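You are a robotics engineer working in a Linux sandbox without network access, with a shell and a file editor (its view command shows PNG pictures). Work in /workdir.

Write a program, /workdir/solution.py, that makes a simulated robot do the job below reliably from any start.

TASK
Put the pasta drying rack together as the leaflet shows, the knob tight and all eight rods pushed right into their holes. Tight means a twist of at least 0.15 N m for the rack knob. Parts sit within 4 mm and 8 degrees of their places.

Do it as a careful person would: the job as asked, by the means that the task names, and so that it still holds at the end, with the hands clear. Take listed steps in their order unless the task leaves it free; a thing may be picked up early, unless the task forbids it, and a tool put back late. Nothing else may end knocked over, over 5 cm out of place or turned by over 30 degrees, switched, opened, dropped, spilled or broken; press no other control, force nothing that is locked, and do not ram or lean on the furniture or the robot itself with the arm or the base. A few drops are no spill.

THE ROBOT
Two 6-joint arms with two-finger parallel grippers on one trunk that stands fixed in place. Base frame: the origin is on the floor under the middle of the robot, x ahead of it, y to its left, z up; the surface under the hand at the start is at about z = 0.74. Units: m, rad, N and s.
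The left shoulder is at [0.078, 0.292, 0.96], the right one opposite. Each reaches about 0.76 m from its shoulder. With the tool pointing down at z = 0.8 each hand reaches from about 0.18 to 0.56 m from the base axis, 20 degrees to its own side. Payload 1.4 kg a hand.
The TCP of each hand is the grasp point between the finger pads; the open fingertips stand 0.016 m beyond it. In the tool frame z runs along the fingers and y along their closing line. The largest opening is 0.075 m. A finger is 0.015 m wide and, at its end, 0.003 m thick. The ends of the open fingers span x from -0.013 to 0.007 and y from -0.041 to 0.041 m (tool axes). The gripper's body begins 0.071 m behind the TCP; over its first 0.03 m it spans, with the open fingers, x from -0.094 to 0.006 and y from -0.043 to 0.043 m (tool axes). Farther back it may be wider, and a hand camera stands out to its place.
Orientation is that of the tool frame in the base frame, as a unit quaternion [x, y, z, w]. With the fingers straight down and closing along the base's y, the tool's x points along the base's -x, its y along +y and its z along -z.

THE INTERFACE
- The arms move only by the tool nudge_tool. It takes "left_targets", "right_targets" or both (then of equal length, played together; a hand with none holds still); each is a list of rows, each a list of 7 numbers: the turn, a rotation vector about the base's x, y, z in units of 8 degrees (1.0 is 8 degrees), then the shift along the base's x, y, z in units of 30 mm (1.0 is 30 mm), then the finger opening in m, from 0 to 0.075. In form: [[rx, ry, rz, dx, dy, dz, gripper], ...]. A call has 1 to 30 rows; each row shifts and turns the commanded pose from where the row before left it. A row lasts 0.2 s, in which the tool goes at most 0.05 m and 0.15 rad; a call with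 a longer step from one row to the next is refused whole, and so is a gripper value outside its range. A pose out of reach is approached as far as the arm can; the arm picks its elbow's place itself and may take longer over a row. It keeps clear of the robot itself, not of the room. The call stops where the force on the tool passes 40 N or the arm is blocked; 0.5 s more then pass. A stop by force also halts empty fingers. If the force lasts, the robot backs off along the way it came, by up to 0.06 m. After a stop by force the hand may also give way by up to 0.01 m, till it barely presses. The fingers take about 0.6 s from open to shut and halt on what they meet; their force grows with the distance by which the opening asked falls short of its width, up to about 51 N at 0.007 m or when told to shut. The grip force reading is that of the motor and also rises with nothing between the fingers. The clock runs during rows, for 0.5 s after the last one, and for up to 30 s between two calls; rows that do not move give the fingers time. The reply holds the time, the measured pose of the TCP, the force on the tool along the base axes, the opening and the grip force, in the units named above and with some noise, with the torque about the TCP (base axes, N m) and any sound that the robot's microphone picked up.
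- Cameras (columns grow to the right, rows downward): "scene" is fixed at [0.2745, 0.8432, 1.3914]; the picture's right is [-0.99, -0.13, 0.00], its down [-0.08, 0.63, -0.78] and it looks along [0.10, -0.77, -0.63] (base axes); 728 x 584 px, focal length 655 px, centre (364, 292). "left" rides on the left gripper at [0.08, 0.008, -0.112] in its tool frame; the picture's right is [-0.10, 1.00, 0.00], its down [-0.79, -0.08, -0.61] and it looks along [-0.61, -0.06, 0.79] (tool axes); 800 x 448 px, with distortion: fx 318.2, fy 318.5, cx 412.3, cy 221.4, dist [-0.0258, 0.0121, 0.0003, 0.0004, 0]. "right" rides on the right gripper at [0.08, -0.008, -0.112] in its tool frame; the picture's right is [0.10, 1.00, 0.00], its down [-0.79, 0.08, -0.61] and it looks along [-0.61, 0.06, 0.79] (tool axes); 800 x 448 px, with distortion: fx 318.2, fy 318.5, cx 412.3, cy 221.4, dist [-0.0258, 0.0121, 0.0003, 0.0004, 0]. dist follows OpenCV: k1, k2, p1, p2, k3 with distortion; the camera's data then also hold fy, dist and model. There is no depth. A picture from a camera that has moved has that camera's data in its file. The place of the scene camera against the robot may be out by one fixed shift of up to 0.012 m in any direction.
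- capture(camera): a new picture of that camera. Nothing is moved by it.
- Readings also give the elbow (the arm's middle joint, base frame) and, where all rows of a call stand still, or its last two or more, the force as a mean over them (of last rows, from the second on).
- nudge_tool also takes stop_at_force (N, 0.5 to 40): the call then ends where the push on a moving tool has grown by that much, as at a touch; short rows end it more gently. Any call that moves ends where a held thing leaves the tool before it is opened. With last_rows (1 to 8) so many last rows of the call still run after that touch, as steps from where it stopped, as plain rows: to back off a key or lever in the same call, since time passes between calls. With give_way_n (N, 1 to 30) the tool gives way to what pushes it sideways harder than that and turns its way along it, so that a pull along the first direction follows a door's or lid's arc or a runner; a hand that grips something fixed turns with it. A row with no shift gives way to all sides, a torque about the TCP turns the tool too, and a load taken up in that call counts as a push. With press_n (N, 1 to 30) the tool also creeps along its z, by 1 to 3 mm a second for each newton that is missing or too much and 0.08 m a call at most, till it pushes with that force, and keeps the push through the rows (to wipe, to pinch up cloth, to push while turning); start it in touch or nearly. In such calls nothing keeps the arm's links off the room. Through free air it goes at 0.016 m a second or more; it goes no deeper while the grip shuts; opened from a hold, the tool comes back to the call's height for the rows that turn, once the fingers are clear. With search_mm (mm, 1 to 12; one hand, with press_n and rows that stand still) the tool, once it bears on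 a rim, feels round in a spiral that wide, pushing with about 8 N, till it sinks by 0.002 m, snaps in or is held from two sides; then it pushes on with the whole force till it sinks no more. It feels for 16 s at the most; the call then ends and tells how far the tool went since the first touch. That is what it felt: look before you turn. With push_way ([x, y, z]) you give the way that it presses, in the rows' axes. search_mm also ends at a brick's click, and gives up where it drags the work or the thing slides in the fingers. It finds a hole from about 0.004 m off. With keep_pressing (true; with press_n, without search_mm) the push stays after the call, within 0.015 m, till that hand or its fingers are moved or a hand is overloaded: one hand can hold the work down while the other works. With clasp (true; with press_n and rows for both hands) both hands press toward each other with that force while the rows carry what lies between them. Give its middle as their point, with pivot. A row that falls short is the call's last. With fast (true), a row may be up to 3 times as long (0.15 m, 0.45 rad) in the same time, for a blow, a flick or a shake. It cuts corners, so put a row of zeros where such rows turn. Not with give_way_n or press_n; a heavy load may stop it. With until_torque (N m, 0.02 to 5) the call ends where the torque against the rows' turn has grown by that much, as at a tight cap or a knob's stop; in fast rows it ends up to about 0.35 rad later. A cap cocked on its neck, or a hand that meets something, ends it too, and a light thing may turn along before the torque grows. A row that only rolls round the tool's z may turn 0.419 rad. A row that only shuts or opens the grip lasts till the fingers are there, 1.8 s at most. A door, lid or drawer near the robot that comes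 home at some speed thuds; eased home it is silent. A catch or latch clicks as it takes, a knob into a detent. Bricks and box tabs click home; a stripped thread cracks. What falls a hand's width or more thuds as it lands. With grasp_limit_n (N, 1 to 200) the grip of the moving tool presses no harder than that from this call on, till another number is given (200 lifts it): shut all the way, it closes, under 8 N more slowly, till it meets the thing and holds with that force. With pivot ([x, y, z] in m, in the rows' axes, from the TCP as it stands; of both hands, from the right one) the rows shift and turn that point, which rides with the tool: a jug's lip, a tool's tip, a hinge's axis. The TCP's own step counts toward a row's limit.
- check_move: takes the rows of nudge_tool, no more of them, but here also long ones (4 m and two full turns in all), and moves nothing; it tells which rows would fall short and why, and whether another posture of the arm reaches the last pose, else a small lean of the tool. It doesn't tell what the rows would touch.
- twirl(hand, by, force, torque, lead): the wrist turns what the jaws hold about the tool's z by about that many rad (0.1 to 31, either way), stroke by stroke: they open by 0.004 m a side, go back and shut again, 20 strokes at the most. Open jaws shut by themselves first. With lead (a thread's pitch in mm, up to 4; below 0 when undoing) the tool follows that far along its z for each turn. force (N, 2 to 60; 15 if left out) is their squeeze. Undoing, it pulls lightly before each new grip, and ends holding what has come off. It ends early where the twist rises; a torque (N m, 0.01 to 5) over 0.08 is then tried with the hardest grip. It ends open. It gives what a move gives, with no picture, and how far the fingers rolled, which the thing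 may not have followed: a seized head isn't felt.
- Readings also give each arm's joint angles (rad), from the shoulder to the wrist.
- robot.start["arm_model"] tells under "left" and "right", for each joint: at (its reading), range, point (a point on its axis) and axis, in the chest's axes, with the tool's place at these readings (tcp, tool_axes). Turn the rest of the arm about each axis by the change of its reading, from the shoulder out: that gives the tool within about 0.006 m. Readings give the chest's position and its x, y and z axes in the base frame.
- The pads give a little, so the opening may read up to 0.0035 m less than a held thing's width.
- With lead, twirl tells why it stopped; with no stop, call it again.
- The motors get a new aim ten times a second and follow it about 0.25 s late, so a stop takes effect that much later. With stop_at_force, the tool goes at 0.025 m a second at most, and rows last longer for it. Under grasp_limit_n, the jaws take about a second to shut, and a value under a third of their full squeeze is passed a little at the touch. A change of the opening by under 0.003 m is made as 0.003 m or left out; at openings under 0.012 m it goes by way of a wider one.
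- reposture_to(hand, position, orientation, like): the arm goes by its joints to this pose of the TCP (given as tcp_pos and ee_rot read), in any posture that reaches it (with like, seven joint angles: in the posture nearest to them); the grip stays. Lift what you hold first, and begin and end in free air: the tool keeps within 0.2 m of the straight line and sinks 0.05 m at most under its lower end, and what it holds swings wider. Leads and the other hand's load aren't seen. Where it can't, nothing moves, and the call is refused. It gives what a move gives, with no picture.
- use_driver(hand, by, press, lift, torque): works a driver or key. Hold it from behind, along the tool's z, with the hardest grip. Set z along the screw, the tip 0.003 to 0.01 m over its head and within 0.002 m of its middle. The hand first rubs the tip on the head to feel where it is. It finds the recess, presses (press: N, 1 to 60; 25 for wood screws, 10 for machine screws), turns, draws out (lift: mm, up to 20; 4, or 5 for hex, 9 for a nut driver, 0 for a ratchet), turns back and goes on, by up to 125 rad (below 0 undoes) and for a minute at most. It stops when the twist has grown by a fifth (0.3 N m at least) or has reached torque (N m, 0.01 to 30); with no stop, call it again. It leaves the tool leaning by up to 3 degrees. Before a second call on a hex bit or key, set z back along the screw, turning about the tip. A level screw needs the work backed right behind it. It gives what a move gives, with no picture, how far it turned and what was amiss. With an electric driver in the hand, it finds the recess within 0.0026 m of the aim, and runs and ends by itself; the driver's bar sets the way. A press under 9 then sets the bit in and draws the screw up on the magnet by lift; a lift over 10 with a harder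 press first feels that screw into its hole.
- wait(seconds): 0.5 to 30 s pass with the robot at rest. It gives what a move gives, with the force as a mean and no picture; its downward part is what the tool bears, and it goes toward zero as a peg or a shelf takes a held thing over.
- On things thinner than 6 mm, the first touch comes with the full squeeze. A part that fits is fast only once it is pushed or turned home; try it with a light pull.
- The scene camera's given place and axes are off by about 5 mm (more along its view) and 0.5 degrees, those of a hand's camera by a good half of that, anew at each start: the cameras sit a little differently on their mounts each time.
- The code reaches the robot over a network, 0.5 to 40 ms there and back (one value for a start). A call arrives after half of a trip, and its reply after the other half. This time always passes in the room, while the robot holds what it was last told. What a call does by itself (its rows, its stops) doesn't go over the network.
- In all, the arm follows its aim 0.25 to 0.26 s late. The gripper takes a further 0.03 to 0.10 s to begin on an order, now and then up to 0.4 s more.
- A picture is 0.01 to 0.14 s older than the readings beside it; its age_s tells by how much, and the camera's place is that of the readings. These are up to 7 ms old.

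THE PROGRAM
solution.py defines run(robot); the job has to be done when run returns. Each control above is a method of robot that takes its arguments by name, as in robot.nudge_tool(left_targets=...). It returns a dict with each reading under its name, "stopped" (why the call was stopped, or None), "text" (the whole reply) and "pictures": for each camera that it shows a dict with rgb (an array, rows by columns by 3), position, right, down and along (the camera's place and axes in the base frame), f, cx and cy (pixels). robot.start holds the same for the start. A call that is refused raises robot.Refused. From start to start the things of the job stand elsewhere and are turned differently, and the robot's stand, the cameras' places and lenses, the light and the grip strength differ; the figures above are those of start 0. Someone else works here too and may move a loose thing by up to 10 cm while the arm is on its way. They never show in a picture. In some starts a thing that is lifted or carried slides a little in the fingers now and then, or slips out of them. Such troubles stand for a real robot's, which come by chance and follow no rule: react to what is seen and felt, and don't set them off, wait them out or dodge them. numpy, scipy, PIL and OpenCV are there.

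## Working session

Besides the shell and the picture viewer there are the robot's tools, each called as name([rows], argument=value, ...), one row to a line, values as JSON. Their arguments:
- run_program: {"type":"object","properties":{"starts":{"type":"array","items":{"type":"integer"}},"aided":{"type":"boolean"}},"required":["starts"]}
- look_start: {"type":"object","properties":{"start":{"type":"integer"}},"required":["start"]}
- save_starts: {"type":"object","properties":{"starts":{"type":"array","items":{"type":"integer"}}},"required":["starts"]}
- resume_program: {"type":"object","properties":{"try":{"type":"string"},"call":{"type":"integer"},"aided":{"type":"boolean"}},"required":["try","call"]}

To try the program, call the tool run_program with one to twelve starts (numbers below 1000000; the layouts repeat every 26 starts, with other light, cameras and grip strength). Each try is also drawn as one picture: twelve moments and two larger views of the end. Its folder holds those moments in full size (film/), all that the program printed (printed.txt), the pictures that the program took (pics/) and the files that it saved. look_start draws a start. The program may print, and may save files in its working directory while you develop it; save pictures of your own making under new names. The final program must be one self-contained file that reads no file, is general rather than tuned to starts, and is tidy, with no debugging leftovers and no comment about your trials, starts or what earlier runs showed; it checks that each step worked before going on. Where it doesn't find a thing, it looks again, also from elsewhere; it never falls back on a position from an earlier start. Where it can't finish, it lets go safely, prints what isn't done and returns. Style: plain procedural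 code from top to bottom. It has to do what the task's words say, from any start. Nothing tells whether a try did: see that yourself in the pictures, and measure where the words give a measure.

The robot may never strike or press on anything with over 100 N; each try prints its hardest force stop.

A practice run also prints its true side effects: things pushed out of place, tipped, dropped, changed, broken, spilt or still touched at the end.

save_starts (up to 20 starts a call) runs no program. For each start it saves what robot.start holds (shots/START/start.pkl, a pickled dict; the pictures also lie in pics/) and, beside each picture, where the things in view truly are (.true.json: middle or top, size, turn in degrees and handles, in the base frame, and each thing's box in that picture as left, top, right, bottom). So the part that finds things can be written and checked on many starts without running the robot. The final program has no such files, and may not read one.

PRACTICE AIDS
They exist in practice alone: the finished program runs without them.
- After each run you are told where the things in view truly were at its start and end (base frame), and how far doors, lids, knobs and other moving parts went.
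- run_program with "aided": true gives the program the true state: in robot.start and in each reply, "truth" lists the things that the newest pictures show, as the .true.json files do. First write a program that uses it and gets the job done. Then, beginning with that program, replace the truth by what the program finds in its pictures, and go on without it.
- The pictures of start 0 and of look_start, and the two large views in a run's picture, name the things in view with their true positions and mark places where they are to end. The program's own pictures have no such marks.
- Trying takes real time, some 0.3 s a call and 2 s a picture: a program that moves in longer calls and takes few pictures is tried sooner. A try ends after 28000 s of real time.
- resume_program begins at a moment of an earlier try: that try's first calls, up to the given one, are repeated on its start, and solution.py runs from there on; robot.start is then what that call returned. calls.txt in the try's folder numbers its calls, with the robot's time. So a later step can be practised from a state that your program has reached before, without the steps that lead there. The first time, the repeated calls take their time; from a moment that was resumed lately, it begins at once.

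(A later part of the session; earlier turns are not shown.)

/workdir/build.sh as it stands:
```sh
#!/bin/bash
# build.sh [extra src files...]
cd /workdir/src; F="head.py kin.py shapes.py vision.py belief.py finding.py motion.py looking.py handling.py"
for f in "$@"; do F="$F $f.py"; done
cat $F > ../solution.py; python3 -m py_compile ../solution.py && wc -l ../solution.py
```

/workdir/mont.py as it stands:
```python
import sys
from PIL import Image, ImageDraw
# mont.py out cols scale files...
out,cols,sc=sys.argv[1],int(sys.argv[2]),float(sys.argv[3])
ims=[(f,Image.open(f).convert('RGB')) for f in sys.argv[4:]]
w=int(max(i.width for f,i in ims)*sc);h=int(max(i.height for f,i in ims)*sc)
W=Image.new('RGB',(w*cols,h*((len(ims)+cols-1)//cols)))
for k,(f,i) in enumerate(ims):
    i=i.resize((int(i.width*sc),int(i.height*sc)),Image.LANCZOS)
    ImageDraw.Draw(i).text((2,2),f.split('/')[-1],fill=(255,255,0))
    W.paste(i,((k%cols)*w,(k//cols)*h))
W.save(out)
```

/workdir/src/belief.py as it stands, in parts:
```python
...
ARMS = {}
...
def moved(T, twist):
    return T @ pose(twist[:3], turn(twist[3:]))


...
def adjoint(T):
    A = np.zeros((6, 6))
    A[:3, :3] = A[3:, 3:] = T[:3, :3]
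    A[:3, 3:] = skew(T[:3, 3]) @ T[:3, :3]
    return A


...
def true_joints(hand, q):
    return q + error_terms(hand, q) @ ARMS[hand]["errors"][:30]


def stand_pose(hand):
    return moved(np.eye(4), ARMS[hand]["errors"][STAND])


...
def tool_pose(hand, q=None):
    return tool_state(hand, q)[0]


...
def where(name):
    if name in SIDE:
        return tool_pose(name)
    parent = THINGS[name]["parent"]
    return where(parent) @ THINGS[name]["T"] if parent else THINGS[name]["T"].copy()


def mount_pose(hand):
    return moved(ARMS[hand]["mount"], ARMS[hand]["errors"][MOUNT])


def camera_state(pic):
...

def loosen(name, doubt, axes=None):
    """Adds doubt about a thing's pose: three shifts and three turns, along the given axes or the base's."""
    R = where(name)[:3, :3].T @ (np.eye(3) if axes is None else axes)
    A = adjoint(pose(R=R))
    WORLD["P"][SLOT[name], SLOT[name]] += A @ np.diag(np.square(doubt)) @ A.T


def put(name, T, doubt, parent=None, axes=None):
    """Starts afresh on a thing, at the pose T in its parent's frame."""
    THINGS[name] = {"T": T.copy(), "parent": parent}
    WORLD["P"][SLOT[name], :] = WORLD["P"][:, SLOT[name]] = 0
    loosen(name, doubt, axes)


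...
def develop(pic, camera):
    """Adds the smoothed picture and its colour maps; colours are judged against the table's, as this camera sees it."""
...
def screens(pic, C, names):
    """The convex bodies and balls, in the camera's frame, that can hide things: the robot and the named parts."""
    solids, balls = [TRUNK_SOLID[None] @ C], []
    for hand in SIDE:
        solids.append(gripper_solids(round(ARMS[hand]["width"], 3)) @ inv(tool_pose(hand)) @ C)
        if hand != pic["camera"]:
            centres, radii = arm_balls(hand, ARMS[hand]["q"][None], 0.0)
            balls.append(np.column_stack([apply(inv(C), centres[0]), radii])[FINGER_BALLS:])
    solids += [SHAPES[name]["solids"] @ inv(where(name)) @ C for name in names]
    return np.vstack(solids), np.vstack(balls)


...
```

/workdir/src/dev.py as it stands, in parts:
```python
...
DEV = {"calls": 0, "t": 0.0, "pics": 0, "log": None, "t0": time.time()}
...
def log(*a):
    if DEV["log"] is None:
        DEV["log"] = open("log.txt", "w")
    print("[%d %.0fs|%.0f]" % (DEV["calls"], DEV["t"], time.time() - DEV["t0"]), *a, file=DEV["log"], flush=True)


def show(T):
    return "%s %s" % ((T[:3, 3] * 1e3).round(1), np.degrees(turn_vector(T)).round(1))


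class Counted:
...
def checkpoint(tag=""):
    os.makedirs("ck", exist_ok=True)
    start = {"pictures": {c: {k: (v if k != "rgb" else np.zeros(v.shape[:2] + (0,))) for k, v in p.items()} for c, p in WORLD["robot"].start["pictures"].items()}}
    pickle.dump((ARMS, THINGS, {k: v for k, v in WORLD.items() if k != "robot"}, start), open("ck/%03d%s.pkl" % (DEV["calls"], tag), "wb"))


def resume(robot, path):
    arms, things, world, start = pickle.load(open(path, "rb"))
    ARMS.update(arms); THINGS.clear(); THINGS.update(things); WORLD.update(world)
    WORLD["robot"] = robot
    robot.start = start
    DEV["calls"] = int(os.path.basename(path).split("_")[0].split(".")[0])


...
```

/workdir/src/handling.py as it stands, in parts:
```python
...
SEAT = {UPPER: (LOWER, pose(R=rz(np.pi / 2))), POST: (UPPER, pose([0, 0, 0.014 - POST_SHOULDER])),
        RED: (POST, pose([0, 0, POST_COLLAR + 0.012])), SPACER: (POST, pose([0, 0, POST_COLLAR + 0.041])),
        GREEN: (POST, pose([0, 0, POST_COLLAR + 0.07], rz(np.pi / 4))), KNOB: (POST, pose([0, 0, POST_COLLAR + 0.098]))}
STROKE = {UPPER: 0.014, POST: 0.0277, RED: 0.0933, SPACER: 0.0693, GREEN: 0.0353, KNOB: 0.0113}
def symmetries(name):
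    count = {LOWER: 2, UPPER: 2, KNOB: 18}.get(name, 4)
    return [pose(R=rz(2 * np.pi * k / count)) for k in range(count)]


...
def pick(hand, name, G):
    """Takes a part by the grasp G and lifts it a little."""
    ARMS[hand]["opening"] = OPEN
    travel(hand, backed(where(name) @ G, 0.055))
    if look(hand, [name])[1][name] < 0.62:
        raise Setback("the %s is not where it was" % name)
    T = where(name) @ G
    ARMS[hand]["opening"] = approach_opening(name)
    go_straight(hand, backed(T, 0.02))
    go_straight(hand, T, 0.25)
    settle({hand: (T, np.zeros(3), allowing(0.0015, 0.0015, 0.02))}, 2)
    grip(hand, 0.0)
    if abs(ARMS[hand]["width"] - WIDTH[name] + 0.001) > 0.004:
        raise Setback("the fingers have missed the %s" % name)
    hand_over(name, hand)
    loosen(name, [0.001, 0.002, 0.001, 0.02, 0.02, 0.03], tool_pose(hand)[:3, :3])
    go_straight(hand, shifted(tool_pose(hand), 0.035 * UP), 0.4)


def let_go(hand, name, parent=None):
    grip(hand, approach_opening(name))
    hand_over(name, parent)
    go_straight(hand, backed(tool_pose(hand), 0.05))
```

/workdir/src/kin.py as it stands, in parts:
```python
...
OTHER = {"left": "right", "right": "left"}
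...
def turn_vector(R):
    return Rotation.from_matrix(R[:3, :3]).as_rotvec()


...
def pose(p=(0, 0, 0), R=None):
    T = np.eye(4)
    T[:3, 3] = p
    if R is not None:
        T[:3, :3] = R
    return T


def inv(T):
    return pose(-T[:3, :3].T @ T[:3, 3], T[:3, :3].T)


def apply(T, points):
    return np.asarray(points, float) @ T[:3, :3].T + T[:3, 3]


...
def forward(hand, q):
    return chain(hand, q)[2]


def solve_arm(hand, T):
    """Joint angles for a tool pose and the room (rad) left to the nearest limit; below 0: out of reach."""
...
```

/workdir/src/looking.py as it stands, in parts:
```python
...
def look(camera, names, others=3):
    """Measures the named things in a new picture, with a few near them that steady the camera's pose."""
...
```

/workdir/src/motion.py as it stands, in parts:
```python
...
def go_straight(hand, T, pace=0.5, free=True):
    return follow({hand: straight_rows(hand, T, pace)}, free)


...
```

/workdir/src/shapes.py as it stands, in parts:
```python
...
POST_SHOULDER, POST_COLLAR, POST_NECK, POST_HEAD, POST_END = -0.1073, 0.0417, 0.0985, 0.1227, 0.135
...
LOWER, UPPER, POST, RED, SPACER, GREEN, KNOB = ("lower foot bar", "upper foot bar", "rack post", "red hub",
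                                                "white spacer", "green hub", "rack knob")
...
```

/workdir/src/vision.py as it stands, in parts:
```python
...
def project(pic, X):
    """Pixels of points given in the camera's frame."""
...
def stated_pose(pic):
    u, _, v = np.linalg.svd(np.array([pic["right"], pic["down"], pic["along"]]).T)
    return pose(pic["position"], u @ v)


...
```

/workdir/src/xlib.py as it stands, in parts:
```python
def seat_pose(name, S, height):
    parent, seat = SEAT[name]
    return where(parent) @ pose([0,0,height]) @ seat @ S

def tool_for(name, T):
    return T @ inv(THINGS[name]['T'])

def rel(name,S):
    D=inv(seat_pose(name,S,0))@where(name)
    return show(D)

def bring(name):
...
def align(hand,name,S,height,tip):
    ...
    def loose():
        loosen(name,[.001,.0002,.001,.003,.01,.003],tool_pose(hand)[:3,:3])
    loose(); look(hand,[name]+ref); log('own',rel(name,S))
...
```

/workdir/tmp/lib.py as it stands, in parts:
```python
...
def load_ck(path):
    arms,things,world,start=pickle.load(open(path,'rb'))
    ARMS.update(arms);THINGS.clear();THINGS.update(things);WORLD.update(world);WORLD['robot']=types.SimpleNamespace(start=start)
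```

View /workdir/tmp/a.png

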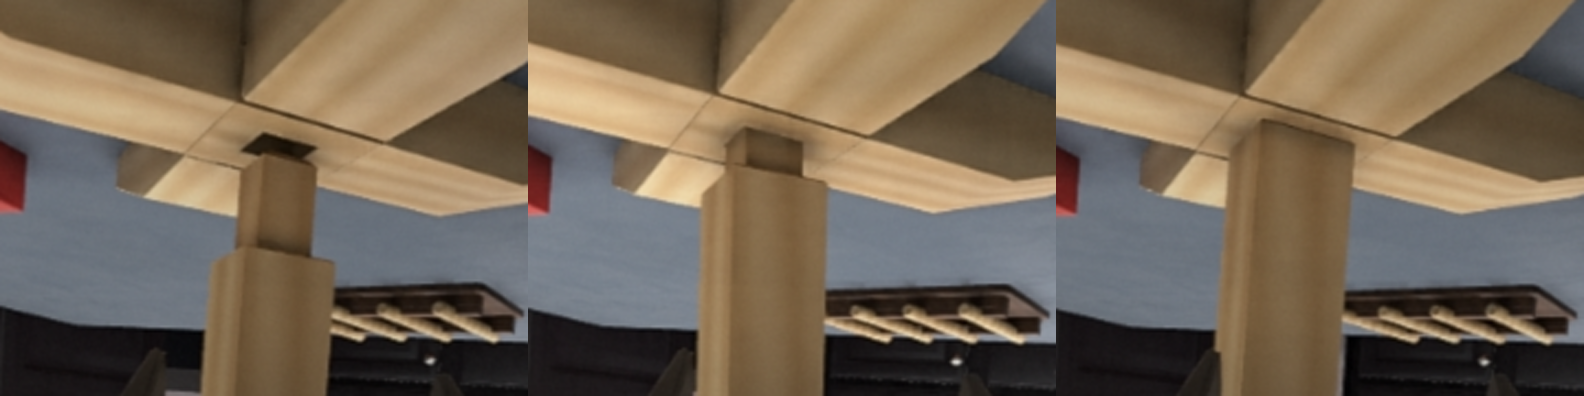

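```bash
cd /workdir
python3 - <<'EOF'
p='/workdir/src/belief.py'; s=open(p).read()
s=s.replace('''def loosen(name, doubt, axes=None):
    """Adds doubt about a thing's pose: three shifts and three turns, along the given axes or the base's."""
    R = where(name)[:3, :3].T @ (np.eye(3) if axes is None else axes)
    A = adjoint(pose(R=R))''','''def loosen(name, doubt, frame=None):
    """Adds doubt about a thing's pose: three shifts and three turns in a frame, or about its middle along the base's axes."""
    T = where(name)
    A = adjoint(inv(T) @ (pose(T[:3, 3]) if frame is None else frame))''')
s=s.replace("def put(name, T, doubt, parent=None, axes=None):","def put(name, T, doubt, parent=None):").replace("loosen(name, doubt, axes)","loosen(name, doubt)")
open(p,'w').write(s)
for p in ('src/handling.py','src/xlib.py'):
    s=open(p).read().replace("tool_pose(hand)[:3, :3])","tool_pose(hand))").replace("tool_pose(hand)[:3,:3])","tool_pose(hand))"); open(p,'w').write(s)
EOF
cat > src/x4.py <<'EOF'
def wobble():
    loosen(LOWER,[.002,.002,0,0,0,.01]); loosen(POST,[.0002,.0002,.0002,.012,.012,.012],pose(apply(where(POST),[0,0,-.12])))

def lower(hand,name,S,h):
    go_straight(hand,tool_for(name,seat_pose(name,S,h)),0.1,False); log('want %.1f'%(h*1e3),rel(name,S),DEV['reply'][hand+'_wrist_force'])

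def run(robot):
    robot=Counted(robot)
    resume(robot,'/workdir/runs/010_start0/ck/118.pkl')
    T=where(POST); S=min(symmetries(POST),key=lambda S:np.linalg.norm(turn_vector(inv(seat_pose(POST,S,0))@T)))
    put(POST,SEAT[POST][1]@S,[0]*6,UPPER); wobble(); loosen(LOWER,[.008,.008,0,0,0,.03])
    look('right',[POST,UPPER,LOWER]); log(show(where(LOWER)),rel(POST,S))
    for name in (RED,SPACER,GREEN):
        hand,S=bring(name)
        head=STROKE[name]-0.0123
        align(hand,name,S,head+0.003,np.array([0,0,-0.012])); checkpoint()
        for h in [head-0.005]+([head-0.0242+0.003,head-0.0242-0.005,head-0.0242-0.02] if name!=GREEN else [])+[0.0]:
            lower(hand,name,S,h)
            if (inv(seat_pose(name,S,h))@where(name))[2,3]>0.003:
                wobble(); look(OTHER[hand],[name,POST]); look(hand,[name,POST]); log('stuck',rel(name,S)); checkpoint(); return
        let_go(hand,name,POST); wobble(); loosen(name,[.001,.001,.003,.02,.02,.02]); look(OTHER[hand],[name,POST]); log('lies',rel(name,S)); look(hand,[name,POST]); log('lies',rel(name,S)); checkpoint()
EOF
./build.sh dev xlib x4
```

```text
1783 ../solution.py
```

resume_program(try="010_start0", call=118)

```text
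start 0: the program crashed; ended at 154 s after 4 calls; force stops 0; side effects: pasta hub red is still touched; picture: runs/011_start0/film.png
truly, at the start (base frame, m): lower foot bar middle [0.451, 0.032, 0.754], turned -89.0 degrees; upper foot bar middle [0.254, -0.001, 0.754], turned 103.0 degrees; rack post middle [0.493, 0.236, 0.753], turned -76.0 degrees; red hub middle [0.571, 0.059, 0.752], turned -180.0 degrees; white spacer middle [0.557, -0.266, 0.757], turned 160.0 degrees; green hub middle [0.369, 0.117, 0.752], turned 152.0 degrees; drying rod middle [0.384, 0.4, 0.759], turned -77.0 degrees; drying rod middle [0.425, 0.41, 0.759], turned -77.0 degrees; drying rod middle [0.466, 0.42, 0.759], turned -77.0 degrees; drying rod middle [0.507, 0.429, 0.759], turned -77.0 degrees; drying rod middle [0.336, -0.217, 0.759], turned -86.0 degrees; drying rod middle [0.378, -0.214, 0.759], turned -86.0 degrees; drying rod middle [0.421, -0.211, 0.759], turned -86.0 degrees; drying rod middle [0.463, -0.209, 0.759], turned -86.0 degrees; rack knob middle [0.573, -0.055, 0.756], turned -94.0 degrees; rod rest middle [0.4, -0.213, 0.75], turned -86.0 degrees
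truly, at the end (base frame, m): lower foot bar middle [0.416, 0.02, 0.754], turned -135.0 degrees; upper foot bar middle [0.416, 0.02, 0.754], turned 135.0 degrees; rack post middle [0.415, 0.02, 0.876], turned -135.0 degrees; red hub middle [0.571, 0.059, 0.752], turned -180.0 degrees; white spacer middle [0.557, -0.266, 0.757], turned 160.0 degrees; green hub middle [0.3, -0.389, 0.752], turned 163.0 degrees; drying rod middle [0.384, 0.4, 0.759], turned -77.0 degrees; drying rod middle [0.425, 0.41, 0.759], turned -77.0 degrees; drying rod middle [0.466, 0.42, 0.759], turned -77.0 degrees; drying rod middle [0.507, 0.429, 0.759], turned -77.0 degrees; drying rod middle [0.336, -0.217, 0.759], turned -86.0 degrees; drying rod middle [0.378, -0.214, 0.759], turned -86.0 degrees; drying rod middle [0.421, -0.211, 0.759], turned -86.0 degrees; drying rod middle [0.463, -0.209, 0.759], turned -86.0 degrees; rack knob middle [0.573, -0.055, 0.756], turned -94.0 degrees; leaflet middle [0.751, -0.07, 0.873], turned -98.0 degrees
Traceback (most recent call last):
  File "solution.py", line 1776, in run
    hand,S=bring(name)
           ~~~~~^^^^^^
  File "solution.py", line 1727, in bring
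    stand_back(OTHER[hand]); pick(hand,name,G)
                             ~~~~^^^^^^^^^^^^^
  File "solution.py", line 1598, in pick
    raise Setback("the %s is not where it was" % name)
<run_path>.Setback: the red hub is not where it was
```

```bash
cd /workdir && cat runs/011_start0/log.txt
```

```text
[119 0s|53] measure right 0.3s PO 0.82/11.3 UP 0.94/11.5 LO 0.95/11.6 KN 0.70/0.1 RE 0.94/0.1 r8 0.84/0.1
[119 0s|53] [423.7  24.5 754. ] [-0.   0.  45.1] [-0.1 -0.5 -0. ] [ 0.2 -0.  -0.1]
[119 0s|53] plan 0.134521484375 (np.float64(1.7170300399624243), 'left', '[0.  0.  6.7] [  0. 132.   0.]')
[119 0s|53] route right to [ 292. -427. 1000.] 0.0s 56 gap 16
[120 151s|56] route left to [575. 103. 790.] 0.2s 95 gap 20
[122 154s|60] measure left 0.1s RE 0.07/0.0 UP 0.23/0.0 LO 0.11/0.0 PO 0.20/0.0
```

```bash
cd /workdir && python3 mont.py tmp/a.png 2 0.5 runs/011_start0/ov/122_left.jpg; python3 - <<'EOF'
import cv2,numpy as np,glob
a=cv2.imread('tmp/a.png')[:,:800]; b=cv2.imread(sorted(glob.glob('runs/011_start0/film/*.png'))[-1]); b=cv2.resize(b,None,fx=448/b.shape[0],fy=448/b.shape[0])
cv2.imwrite('tmp/a.png',np.hstack([a,b]))
EOF
```

```text
(no output)
```

View /workdir/tmp/a.png

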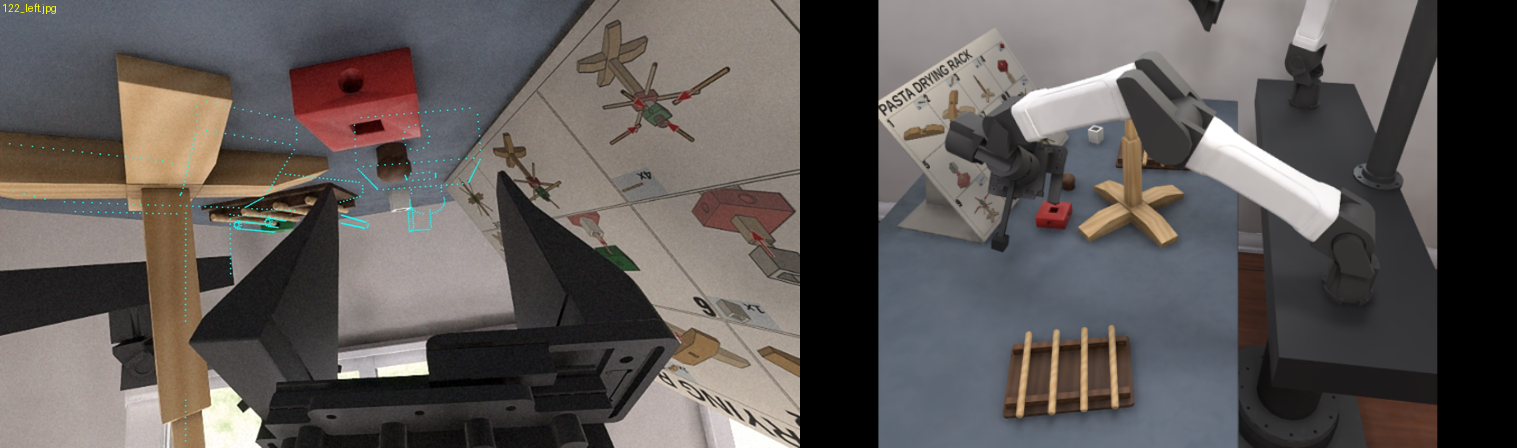

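```bash
cd /workdir && cat > tmp/q1.py <<'EOF'
exec(open('/workdir/tmp/lib.py').read())
import glob
load_ck('runs/011_start0/ck/122_m.pkl')
f=sorted(glob.glob('runs/011_start0/pics/*left.json'))[-1]; p=json.load(open(f)); print(f,{k:v for k,v in p.items()})
a=ARMS['left']; print(a['q'],a['aim'],a['lag'].T, a['errors'][:6],a['load'])
print(forward('left',a['q'])@a['mount']); print(solve_arm('left',stated_pose(p)@inv(a['mount'])))
print(tool_pose('left'),where(RED))
EOF
python3 tmp/q1.py; tail -4 runs/011_start0/calls.txt
```

```text
runs/011_start0/pics/149_left.json {'position': [0.5819, 0.2392, 0.8023], 'right': [0.9971, -0.0743, -0.0146], 'down': [0.0058, -0.117, 0.9931], 'along': [-0.0756, -0.9904, -0.1163], 'f': 318.2, 'cx': 412.3, 'cy': 221.4, 'fy': 318.5, 'dist': [-0.0258, 0.0121, 0.0003, 0.0004, 0], 'model': 'radial', 'age_s': 0.021}
[ 0.207  1.316  0.588  1.112  0.784 -1.283] [ 0.204  1.296  0.629  1.074  0.773 -1.285] [[ 0.    -0.028  0.039 -0.037 -0.006  0.002]
 [ 0.003  0.009  0.004  0.003  0.004  0.004]] [-0.003  0.011  0.005 -0.085 -0.018  0.016] [0. 0. 0. 0. 0. 0.]
[[ 0.997  0.    -0.077  0.584]
 [-0.076 -0.118 -0.99   0.238]
 [-0.009  0.993 -0.118  0.803]
 [ 0.     0.     0.     1.   ]]
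(array([ 0.206,  1.309,  0.605,  1.107,  0.782, -1.282]), np.float64(0.19692177711782))
[[-0.014  1.    -0.011  0.577]
 [ 0.682  0.001 -0.732  0.104]
 [-0.731 -0.017 -0.682  0.787]
 [ 0.     0.     0.     1.   ]] [[ 0.006  1.    -0.001  0.58 ]
 [-1.     0.006 -0.001  0.063]
 [-0.001  0.001  1.     0.752]
 [ 0.     0.     0.     1.   ]]
119 146.9 s capture
120 151.1 s nudge_tool
121 154.4 s nudge_tool
122 154.5 s capture
```

```bash
cd /workdir && cat >> tmp/lib.py <<'EOF'
def load_pic(f):
    p=json.load(open(f+'.json')); p['rgb']=cv2.imread(f+'.png')[...,::-1].copy()
    return develop(p,f.split('_')[-1])
EOF
cat > tmp/q1.py <<'EOF'
exec(open('/workdir/tmp/lib.py').read())
load_ck('runs/011_start0/ck/122_m.pkl')
pic=load_pic('runs/011_start0/pics/149_left')
C0=camera_state(pic)[0]
pts=np.array([apply(where(RED),[0,0,.012]),apply(where(KNOB),[0,0,.005]),apply(where(SPACER),[0,0,0.017]),apply(where(UPPER),[0,0,.014]),apply(where(POST),[0,0,POST_COLLAR]),apply(where(RED),[-.0293,0,0])])
print(project(pic,apply(inv(C0),pts)))
uv=np.array([[367,127],[393,163],[400,209],[168,188],[186,415],[350,80]],float)
from scipy.optimize import least_squares
r=least_squares(lambda x:(project(pic,apply(inv(moved(C0,x)),pts))-uv).ravel(),np.zeros(6)); print(r.x,r.fun)
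C=moved(C0,r.x); print(C[:3,3]-C0[:3,3],np.degrees(turn_vector(C@inv(C0))))
print(solve_arm('left',inv(stand_pose('left'))@C@inv(mount_pose('left')))[0]-true_joints('left',ARMS['left']['q']))
print(ARMS['left']['errors']*1e3)
EOF
python3 tmp/q1.py
```

```text
[[420.268 175.979]
 [426.629 201.369]
 [419.637 229.958]
 [205.345 210.583]
 [206.26  429.253]
 [415.89  136.907]]
[ 0.022  0.026  0.002 -0.017  0.011  0.101] [ 0.781 -0.955  1.124  5.322  1.215 -0.206 -4.653  4.532  0.729 -4.74   0.947 -1.59 ]
[ 0.02  -0.006  0.027] [-1.34  -5.738  0.059]
[ 0.002 -0.025 -0.05  -0.032 -0.001  0.005]
[ -3.352  10.73    5.31  -84.501 -18.219  15.569   0.      0.627  -0.498   3.73    3.311  -0.      0.      0.      0.      2.773   1.605  -0.     -2.259   0.      0.      0.145  -0.214  -0.475
   0.     -0.     -0.     -0.     -0.     -0.      3.101   5.293   1.645  -2.234 -14.584  -1.887  -1.631   0.113   2.537  -3.687   4.51    5.649  -0.017  -0.417]
```

```bash
cd /workdir; ls; wc -l src/*.py; ls runs; cat build.sh
```

```text
__pycache__
build.sh
mont.py
pics
runs
shots
solution.py
src
start0
tmp
   393 src/belief.py
    90 src/dev.py
    45 src/dev0.py
    40 src/e1.py
    33 src/e2.py
   167 src/finding.py
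   182 src/handling.py
    12 src/head.py
   119 src/kin.py
   128 src/looking.py
   318 src/motion.py
   157 src/shapes.py
   153 src/shapes_dev.py
   138 src/vis_dev.py
   139 src/vision.py
    22 src/x1.py
    54 src/x2.py
    11 src/x3.py
    21 src/x4.py
    57 src/xlib.py
  2279 total
003_start0
004_start0
005_start0
006_start0
007_start0
008_start0
009_start0
010_start0
011_start0
#!/bin/bash
# build.sh [extra src files...]
cd /workdir/src; F="head.py kin.py shapes.py vision.py belief.py finding.py motion.py looking.py handling.py"
for f in "$@"; do F="$F $f.py"; done
cat $F > ../solution.py; python3 -m py_compile ../solution.py && wc -l ../solution.py
```

```bash
cd /workdir; cat src/head.py src/kin.py src/shapes.py
```

```text
"""Puts the pasta drying rack together as its leaflet shows."""

from functools import lru_cache
from itertools import product

import cv2
import numpy as np
from scipy.linalg import block_diag, eigh
from scipy.spatial import ConvexHull
from scipy.spatial.distance import cdist
from scipy.spatial.transform import Rotation

# ---------------------------------------------------------------- geometry

UP = np.array([0.0, 0.0, 1.0])
SIDE = {"left": 1.0, "right": -1.0}
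OTHER = {"left": "right", "right": "left"}


def unit(v):
    v = np.asarray(v, float)
    return v / max(np.linalg.norm(v), 1e-12)


def turn(vec):
    return cv2.Rodrigues(np.asarray(vec, float))[0]


def turn_vector(R):
    return Rotation.from_matrix(R[:3, :3]).as_rotvec()


def rx(a):
    c, s = np.cos(a), np.sin(a)
    return np.array([[1, 0, 0], [0, c, -s], [0, s, c]])


def ry(a):
    c, s = np.cos(a), np.sin(a)
    return np.array([[c, 0, s], [0, 1, 0], [-s, 0, c]])


def rz(a):
    c, s = np.cos(a), np.sin(a)
    return np.array([[c, -s, 0], [s, c, 0], [0, 0, 1]])


def pose(p=(0, 0, 0), R=None):
    T = np.eye(4)
    T[:3, 3] = p
    if R is not None:
        T[:3, :3] = R
    return T


def inv(T):
    return pose(-T[:3, :3].T @ T[:3, 3], T[:3, :3].T)


def apply(T, points):
    return np.asarray(points, float) @ T[:3, :3].T + T[:3, 3]


def shifted(T, d):
    return pose(T[:3, 3] + d, T[:3, :3])


def wrap(a, period=2 * np.pi):
    return (a + period / 2) % period - period / 2


def tool_axes(heading, lean, roll=0.0):
    """Fingers leaning from straight down towards the heading, closing level."""
    return rz(heading) @ ry(-lean) @ np.diag([-1.0, 1.0, -1.0]) @ rz(roll)


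# ---------------------------------------------------------------- the arms

LOW = np.array([-2.583, -1.535, 0.035, -1.535, 0.035, -2.059])
HIGH = np.array([3.019, 2.059, 3.054, 1.535, 3.106, 2.059])
UPPER_ARM, FOREARM, WRIST, HAND, HAND_OFFSET = 0.264, np.array([0.245, 0.06]), 0.074, 0.1663, 0.044
FLANGE = np.array([[0.0, 0, 1], [0, 1, 0], [-1, 0, 0]])


def arm_base(hand):
    return np.array([0.06, 0.3 * SIDE[hand], 0.96])


def chain(hand, q):
    """Points and axes of the six joints, and the tool's pose."""
    s = SIDE[hand]
    R = rz(-s * q[0])
    points, axes = [arm_base(hand)], [-s * UP]
    points.append(points[0] + 0.02 * R[:, 0])
    axes += [R[:, 1]] * 3
    R = R @ ry(q[1])
    points.append(points[1] + UPPER_ARM * R[:, 2])
    R = R @ ry(q[2] - np.pi / 2)
    points.append(points[2] + FOREARM[0] * R[:, 0] + FOREARM[1] * R[:, 2])
    R = R @ ry(q[3])
    points.append(points[3] + WRIST * R[:, 0])
    axes.append(s * R[:, 2])
    R = R @ rz(s * (q[4] - np.pi / 2))
    points.append(points[4])
    axes.append(-s * R[:, 0])
    R = R @ rx(-s * q[5]) @ FLANGE
    return np.array(points), np.array(axes), pose(points[4] + HAND * R[:, 2] + HAND_OFFSET * R[:, 0], R)


def forward(hand, q):
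    return chain(hand, q)[2]


def solve_arm(hand, T):
    """Joint angles for a tool pose and the room (rad) left to the nearest limit; below 0: out of reach."""
    s = SIDE[hand]
    w = T[:3, 3] - HAND * T[:3, 2] - HAND_OFFSET * T[:3, 0] - arm_base(hand)
    bearing = np.arctan2(w[1], w[0])
    M = rz(-bearing) @ T[:3, :3] @ FLANGE.T
    pitch = np.arctan2(-M[2, 0], M[0, 0])
    yaw = np.arcsin(np.clip(M[1, 0], -1, 1))
    roll = np.arctan2(-M[1, 2], M[1, 1])
    r = np.hypot(w[0], w[1]) - 0.02 - WRIST * np.cos(pitch)
    z = w[2] + WRIST * np.sin(pitch)
    fore = np.linalg.norm(FOREARM)
    c = (r * r + z * z - UPPER_ARM ** 2 - fore ** 2) / (2 * UPPER_ARM * fore)
    bend = np.arccos(np.clip(c, -1, 1))
    shoulder = np.arctan2(r, z) - np.arctan2(fore * np.sin(bend), UPPER_ARM + fore * np.cos(bend))
    elbow = bend + np.arctan2(FOREARM[1], FOREARM[0])
    q = np.array([-s * bearing, shoulder, elbow, wrap(pitch - shoulder - elbow + np.pi / 2), np.pi / 2 + s * yaw, -s * roll])
    return q, min((q - LOW).min(), (HIGH - q).min(), 3 * (1 - c))


# ---------------------------------------------------------------- shapes of the parts

TABLE = 0.74
HUB_HALF, ROD_HALF = 0.0293, 0.07
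POST_SHOULDER, POST_COLLAR, POST_NECK, POST_HEAD, POST_END = -0.1073, 0.0417, 0.0985, 0.1227, 0.135


def solid(corners):
    """The half-spaces of a convex body, repeated to a fixed count."""
    planes = ConvexHull(np.array(corners, float)).equations
    return np.resize(planes[np.unique(planes.round(5) + 0.0, axis=0, return_index=True)[1]], (10, 4))


def ring(half, z, angle=0.0, count=4):
    a = angle + (np.arange(count) + 0.5) * 2 * np.pi / count
    r = half / np.cos(np.pi / count)
    return np.column_stack([r * np.cos(a), r * np.sin(a), np.full(count, z)])


def new_shape(colour, boxes):
    return {"colour": colour, "boxes": np.array(boxes, float), "edges": [], "solids": [], "lathe": []}


def add_edge(shape, a, b, normal_1, normal_2):
    a, b = np.array(a, float), np.array(b, float)
    count = max(1, int(np.linalg.norm(b - a) / 0.0035))
    for i in range(count):
        shape["edges"].append(np.concatenate([a + (b - a) * (i + 1) / (count + 1), unit(b - a), unit(normal_1), unit(normal_2)]))


def add_rim(shape, corners, face, bevel=0.0, hole=False):
    """The edges round a flat face, or round a hole in it."""
    for a, b in zip(corners, np.roll(corners, -1, 0)):
        add_edge(shape, a, b, face, face if hole else unit((a + b) / 2 - corners.mean(0)) + bevel * face)


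def add_block(shape, half, bottom, top, angle=0.0, ends=(True, True)):
    low, high = ring(half, bottom, angle), ring(half, top, angle)
    shape["solids"].append(solid(np.vstack([low, high])))
    for i in range(4):
        R = rz(angle + i * np.pi / 2)
        add_edge(shape, low[i], high[i], R[:, 0], R[:, 1])
    if ends[0]:
        add_rim(shape, low, -UP)
    if ends[1]:
        add_rim(shape, high, UP)


def add_lathe(shape, profile):
    """A turned surface, from (radius, height) pairs that run upwards."""
    for (r0, z0), (r1, z1) in zip(profile, profile[1:]):
        count = max(1, int(np.hypot(r1 - r0, z1 - z0) / 0.003))
        for f in (np.arange(count) + 0.5) / count:
            shape["lathe"].append([r0 + f * (r1 - r0), z0 + f * (z1 - z0), *unit([z1 - z0, r0 - r1])])


def finished(shape):
    shape["edges"] = np.reshape(shape["edges"], (-1, 12))
    shape["lathe"] = np.reshape(shape["lathe"], (-1, 4))
    shape["solids"] = np.array(shape["solids"])
    balls = []
    for box in shape["boxes"]:
        radius = box[3:].min()
        spans = [np.linspace(radius - h, h - radius, int(np.ceil(h / radius * 1.2 - 0.3))) for h in box[3:]]
        balls += [[box[0] + x, box[1] + y, box[2] + z, radius] for x in spans[0] for y in spans[1] for z in spans[2]]
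    shape["balls"] = np.array(balls)
    return shape


def hub_shape(colour, bore):
    shape = new_shape(colour, [[0, 0, 0, HUB_HALF, HUB_HALF, 0.012]])
    add_block(shape, HUB_HALF, -0.012, 0.012)
    add_rim(shape, ring(bore, 0.012), UP, hole=True)
    for k in range(4):
        R = rz(k * np.pi / 2) @ ry(np.pi / 2)
        add_rim(shape, ring(0.0062, HUB_HALF, count=12) @ R.T, R[:, 2], hole=True)
    return finished(shape)


def spacer_shape():
    shape = new_shape("white", [[0, 0, 0, 0.014, 0.014, 0.017]])
    add_block(shape, 0.014, -0.017, 0.017)
    add_rim(shape, ring(0.0086, 0.017), UP, hole=True)
    return finished(shape)


def knob_shape():
    shape = new_shape("brown", [[0, 0, 0, 0.016, 0.016, 0.016]])
    add_lathe(shape, [(0.0138, -0.016), (0.0138, -0.002)])
    add_lathe(shape, [(0.016 * np.cos(a), 0.005 + 0.011 * np.sin(a)) for a in np.linspace(-0.3, 1.5, 12)])
    add_rim(shape, ring(0.0138, -0.016, count=24), -UP)
    shape["solids"].append(solid(np.vstack([ring(0.0125, -0.016, count=8), ring(0.0125, 0.009, count=8)])))
    return finished(shape)


def bar_shape(notch_up):
    shape = new_shape("wood", [[0, 0, 0, 0.12, 0.02, 0.014]])
    w, h, n, c = 0.02, 0.014, 0.0203, 0.002
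    arm = [(0.07, h), (0.12, -0.002), (0.12, -h)]
    half = [(n, 0), (n, h - c), (n + c, h)] + arm if notch_up else arm + [(n + c, -h), (n, c - h), (n, 0)]
    profile = np.array(half + [(-x, z) for x, z in half[::-1]])
    ahead = np.roll(profile, -1, 0)
    normals = [unit([a[1] - b[1], 0, b[0] - a[0]]) for a, b in zip(profile, ahead)]
    for i, (a, b) in enumerate(zip(profile, ahead)):
        for s in (-1, 1):
            add_edge(shape, (a[0], s * w, a[1]), (b[0], s * w, b[1]), normals[i], (0, s, 0))
        if abs(a[0]) != 0.07:
            add_edge(shape, (a[0], -w, a[1]), (a[0], w, a[1]), normals[i], normals[i - 1])
    far = -h if notch_up else h
    for s in (-1, 1):
        shape["solids"].append(solid([(s * x, y, z) for x, z in half + [(n, far)] for y in (-w, w)]))
    shape["solids"].append(solid([(x, y, z) for x in (-n - c, n + c) for y in (-w, w) for z in (0, far)]))
    add_rim(shape, ring(0.0083, 0 if notch_up else h), UP, hole=True)
    return finished(shape)


def post_shape():
    shape = new_shape("wood", [[0, 0, -0.0328, 0.013, 0.013, 0.0745], [0, 0, 0, 0.008, 0.008, POST_END]])
    add_block(shape, 0.008, 0.002 - POST_END, POST_SHOULDER, ends=(True, False))
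    add_rim(shape, ring(0.006, -POST_END), -UP, bevel=1.0)
    add_block(shape, 0.013, POST_SHOULDER, POST_COLLAR)
    add_block(shape, 0.008, POST_COLLAR, POST_NECK, ends=(False, True))
    add_block(shape, 0.0055, POST_NECK, POST_HEAD, np.pi / 4, ends=(False, True))
    return finished(shape)


def rod_shape():
    """A rod along its own z."""
    shape = new_shape("wood", [[0, 0, 0, 0.005, 0.005, ROD_HALF]])
    r, c = 0.005, 0.0016
    add_lathe(shape, [(r, c - ROD_HALF), (r, ROD_HALF - c)])
    for s in (-1, 1):
        add_rim(shape, ring(r - c, s * ROD_HALF, count=10), s * UP, bevel=1.0)
        corners = ring(r, s * (ROD_HALF - c), count=10)
        for a, b in zip(corners, np.roll(corners, 1, 0)):
            out = unit((a + b) * [1, 1, 0])
            add_edge(shape, a, b, out, out + s * UP)
    shape["solids"].append(solid(np.vstack([ring(0.0043, c - ROD_HALF, count=8), ring(0.0043, ROD_HALF - c, count=8)])))
    return finished(shape)


@lru_cache(maxsize=None)
def gripper_solids(width):
    """What the fingers and the gripper's body can hide, in the tool frame."""
    finger = [(-0.007, 0, 0.016), (0.006, 0, 0.016), (-0.007, 0.003, 0.016), (0.006, 0.003, 0.016),
              (0.007, 0, -0.068), (-0.074, 0, -0.068), (0.007, 0.03, -0.068), (-0.074, 0.03, -0.068)]
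    bodies = [solid([(x, s * (width / 2 + y), z) for x, y, z in finger]) for s in (-1, 1)]
    return np.array(bodies + [solid([(x, y, z) for x in (-0.096, 0.007) for y in (-0.046, 0.046) for z in (-0.062, -0.105)])])


LOWER, UPPER, POST, RED, SPACER, GREEN, KNOB = ("lower foot bar", "upper foot bar", "rack post", "red hub",
                                                "white spacer", "green hub", "rack knob")
RODS = ["drying rod %d" % (i + 1) for i in range(8)]
SHAPES = {LOWER: bar_shape(True), UPPER: bar_shape(False), POST: post_shape(), RED: hub_shape("red", 0.0083),
          SPACER: spacer_shape(), GREEN: hub_shape("green", 0.0059), KNOB: knob_shape(), **dict.fromkeys(RODS, rod_shape())}
```

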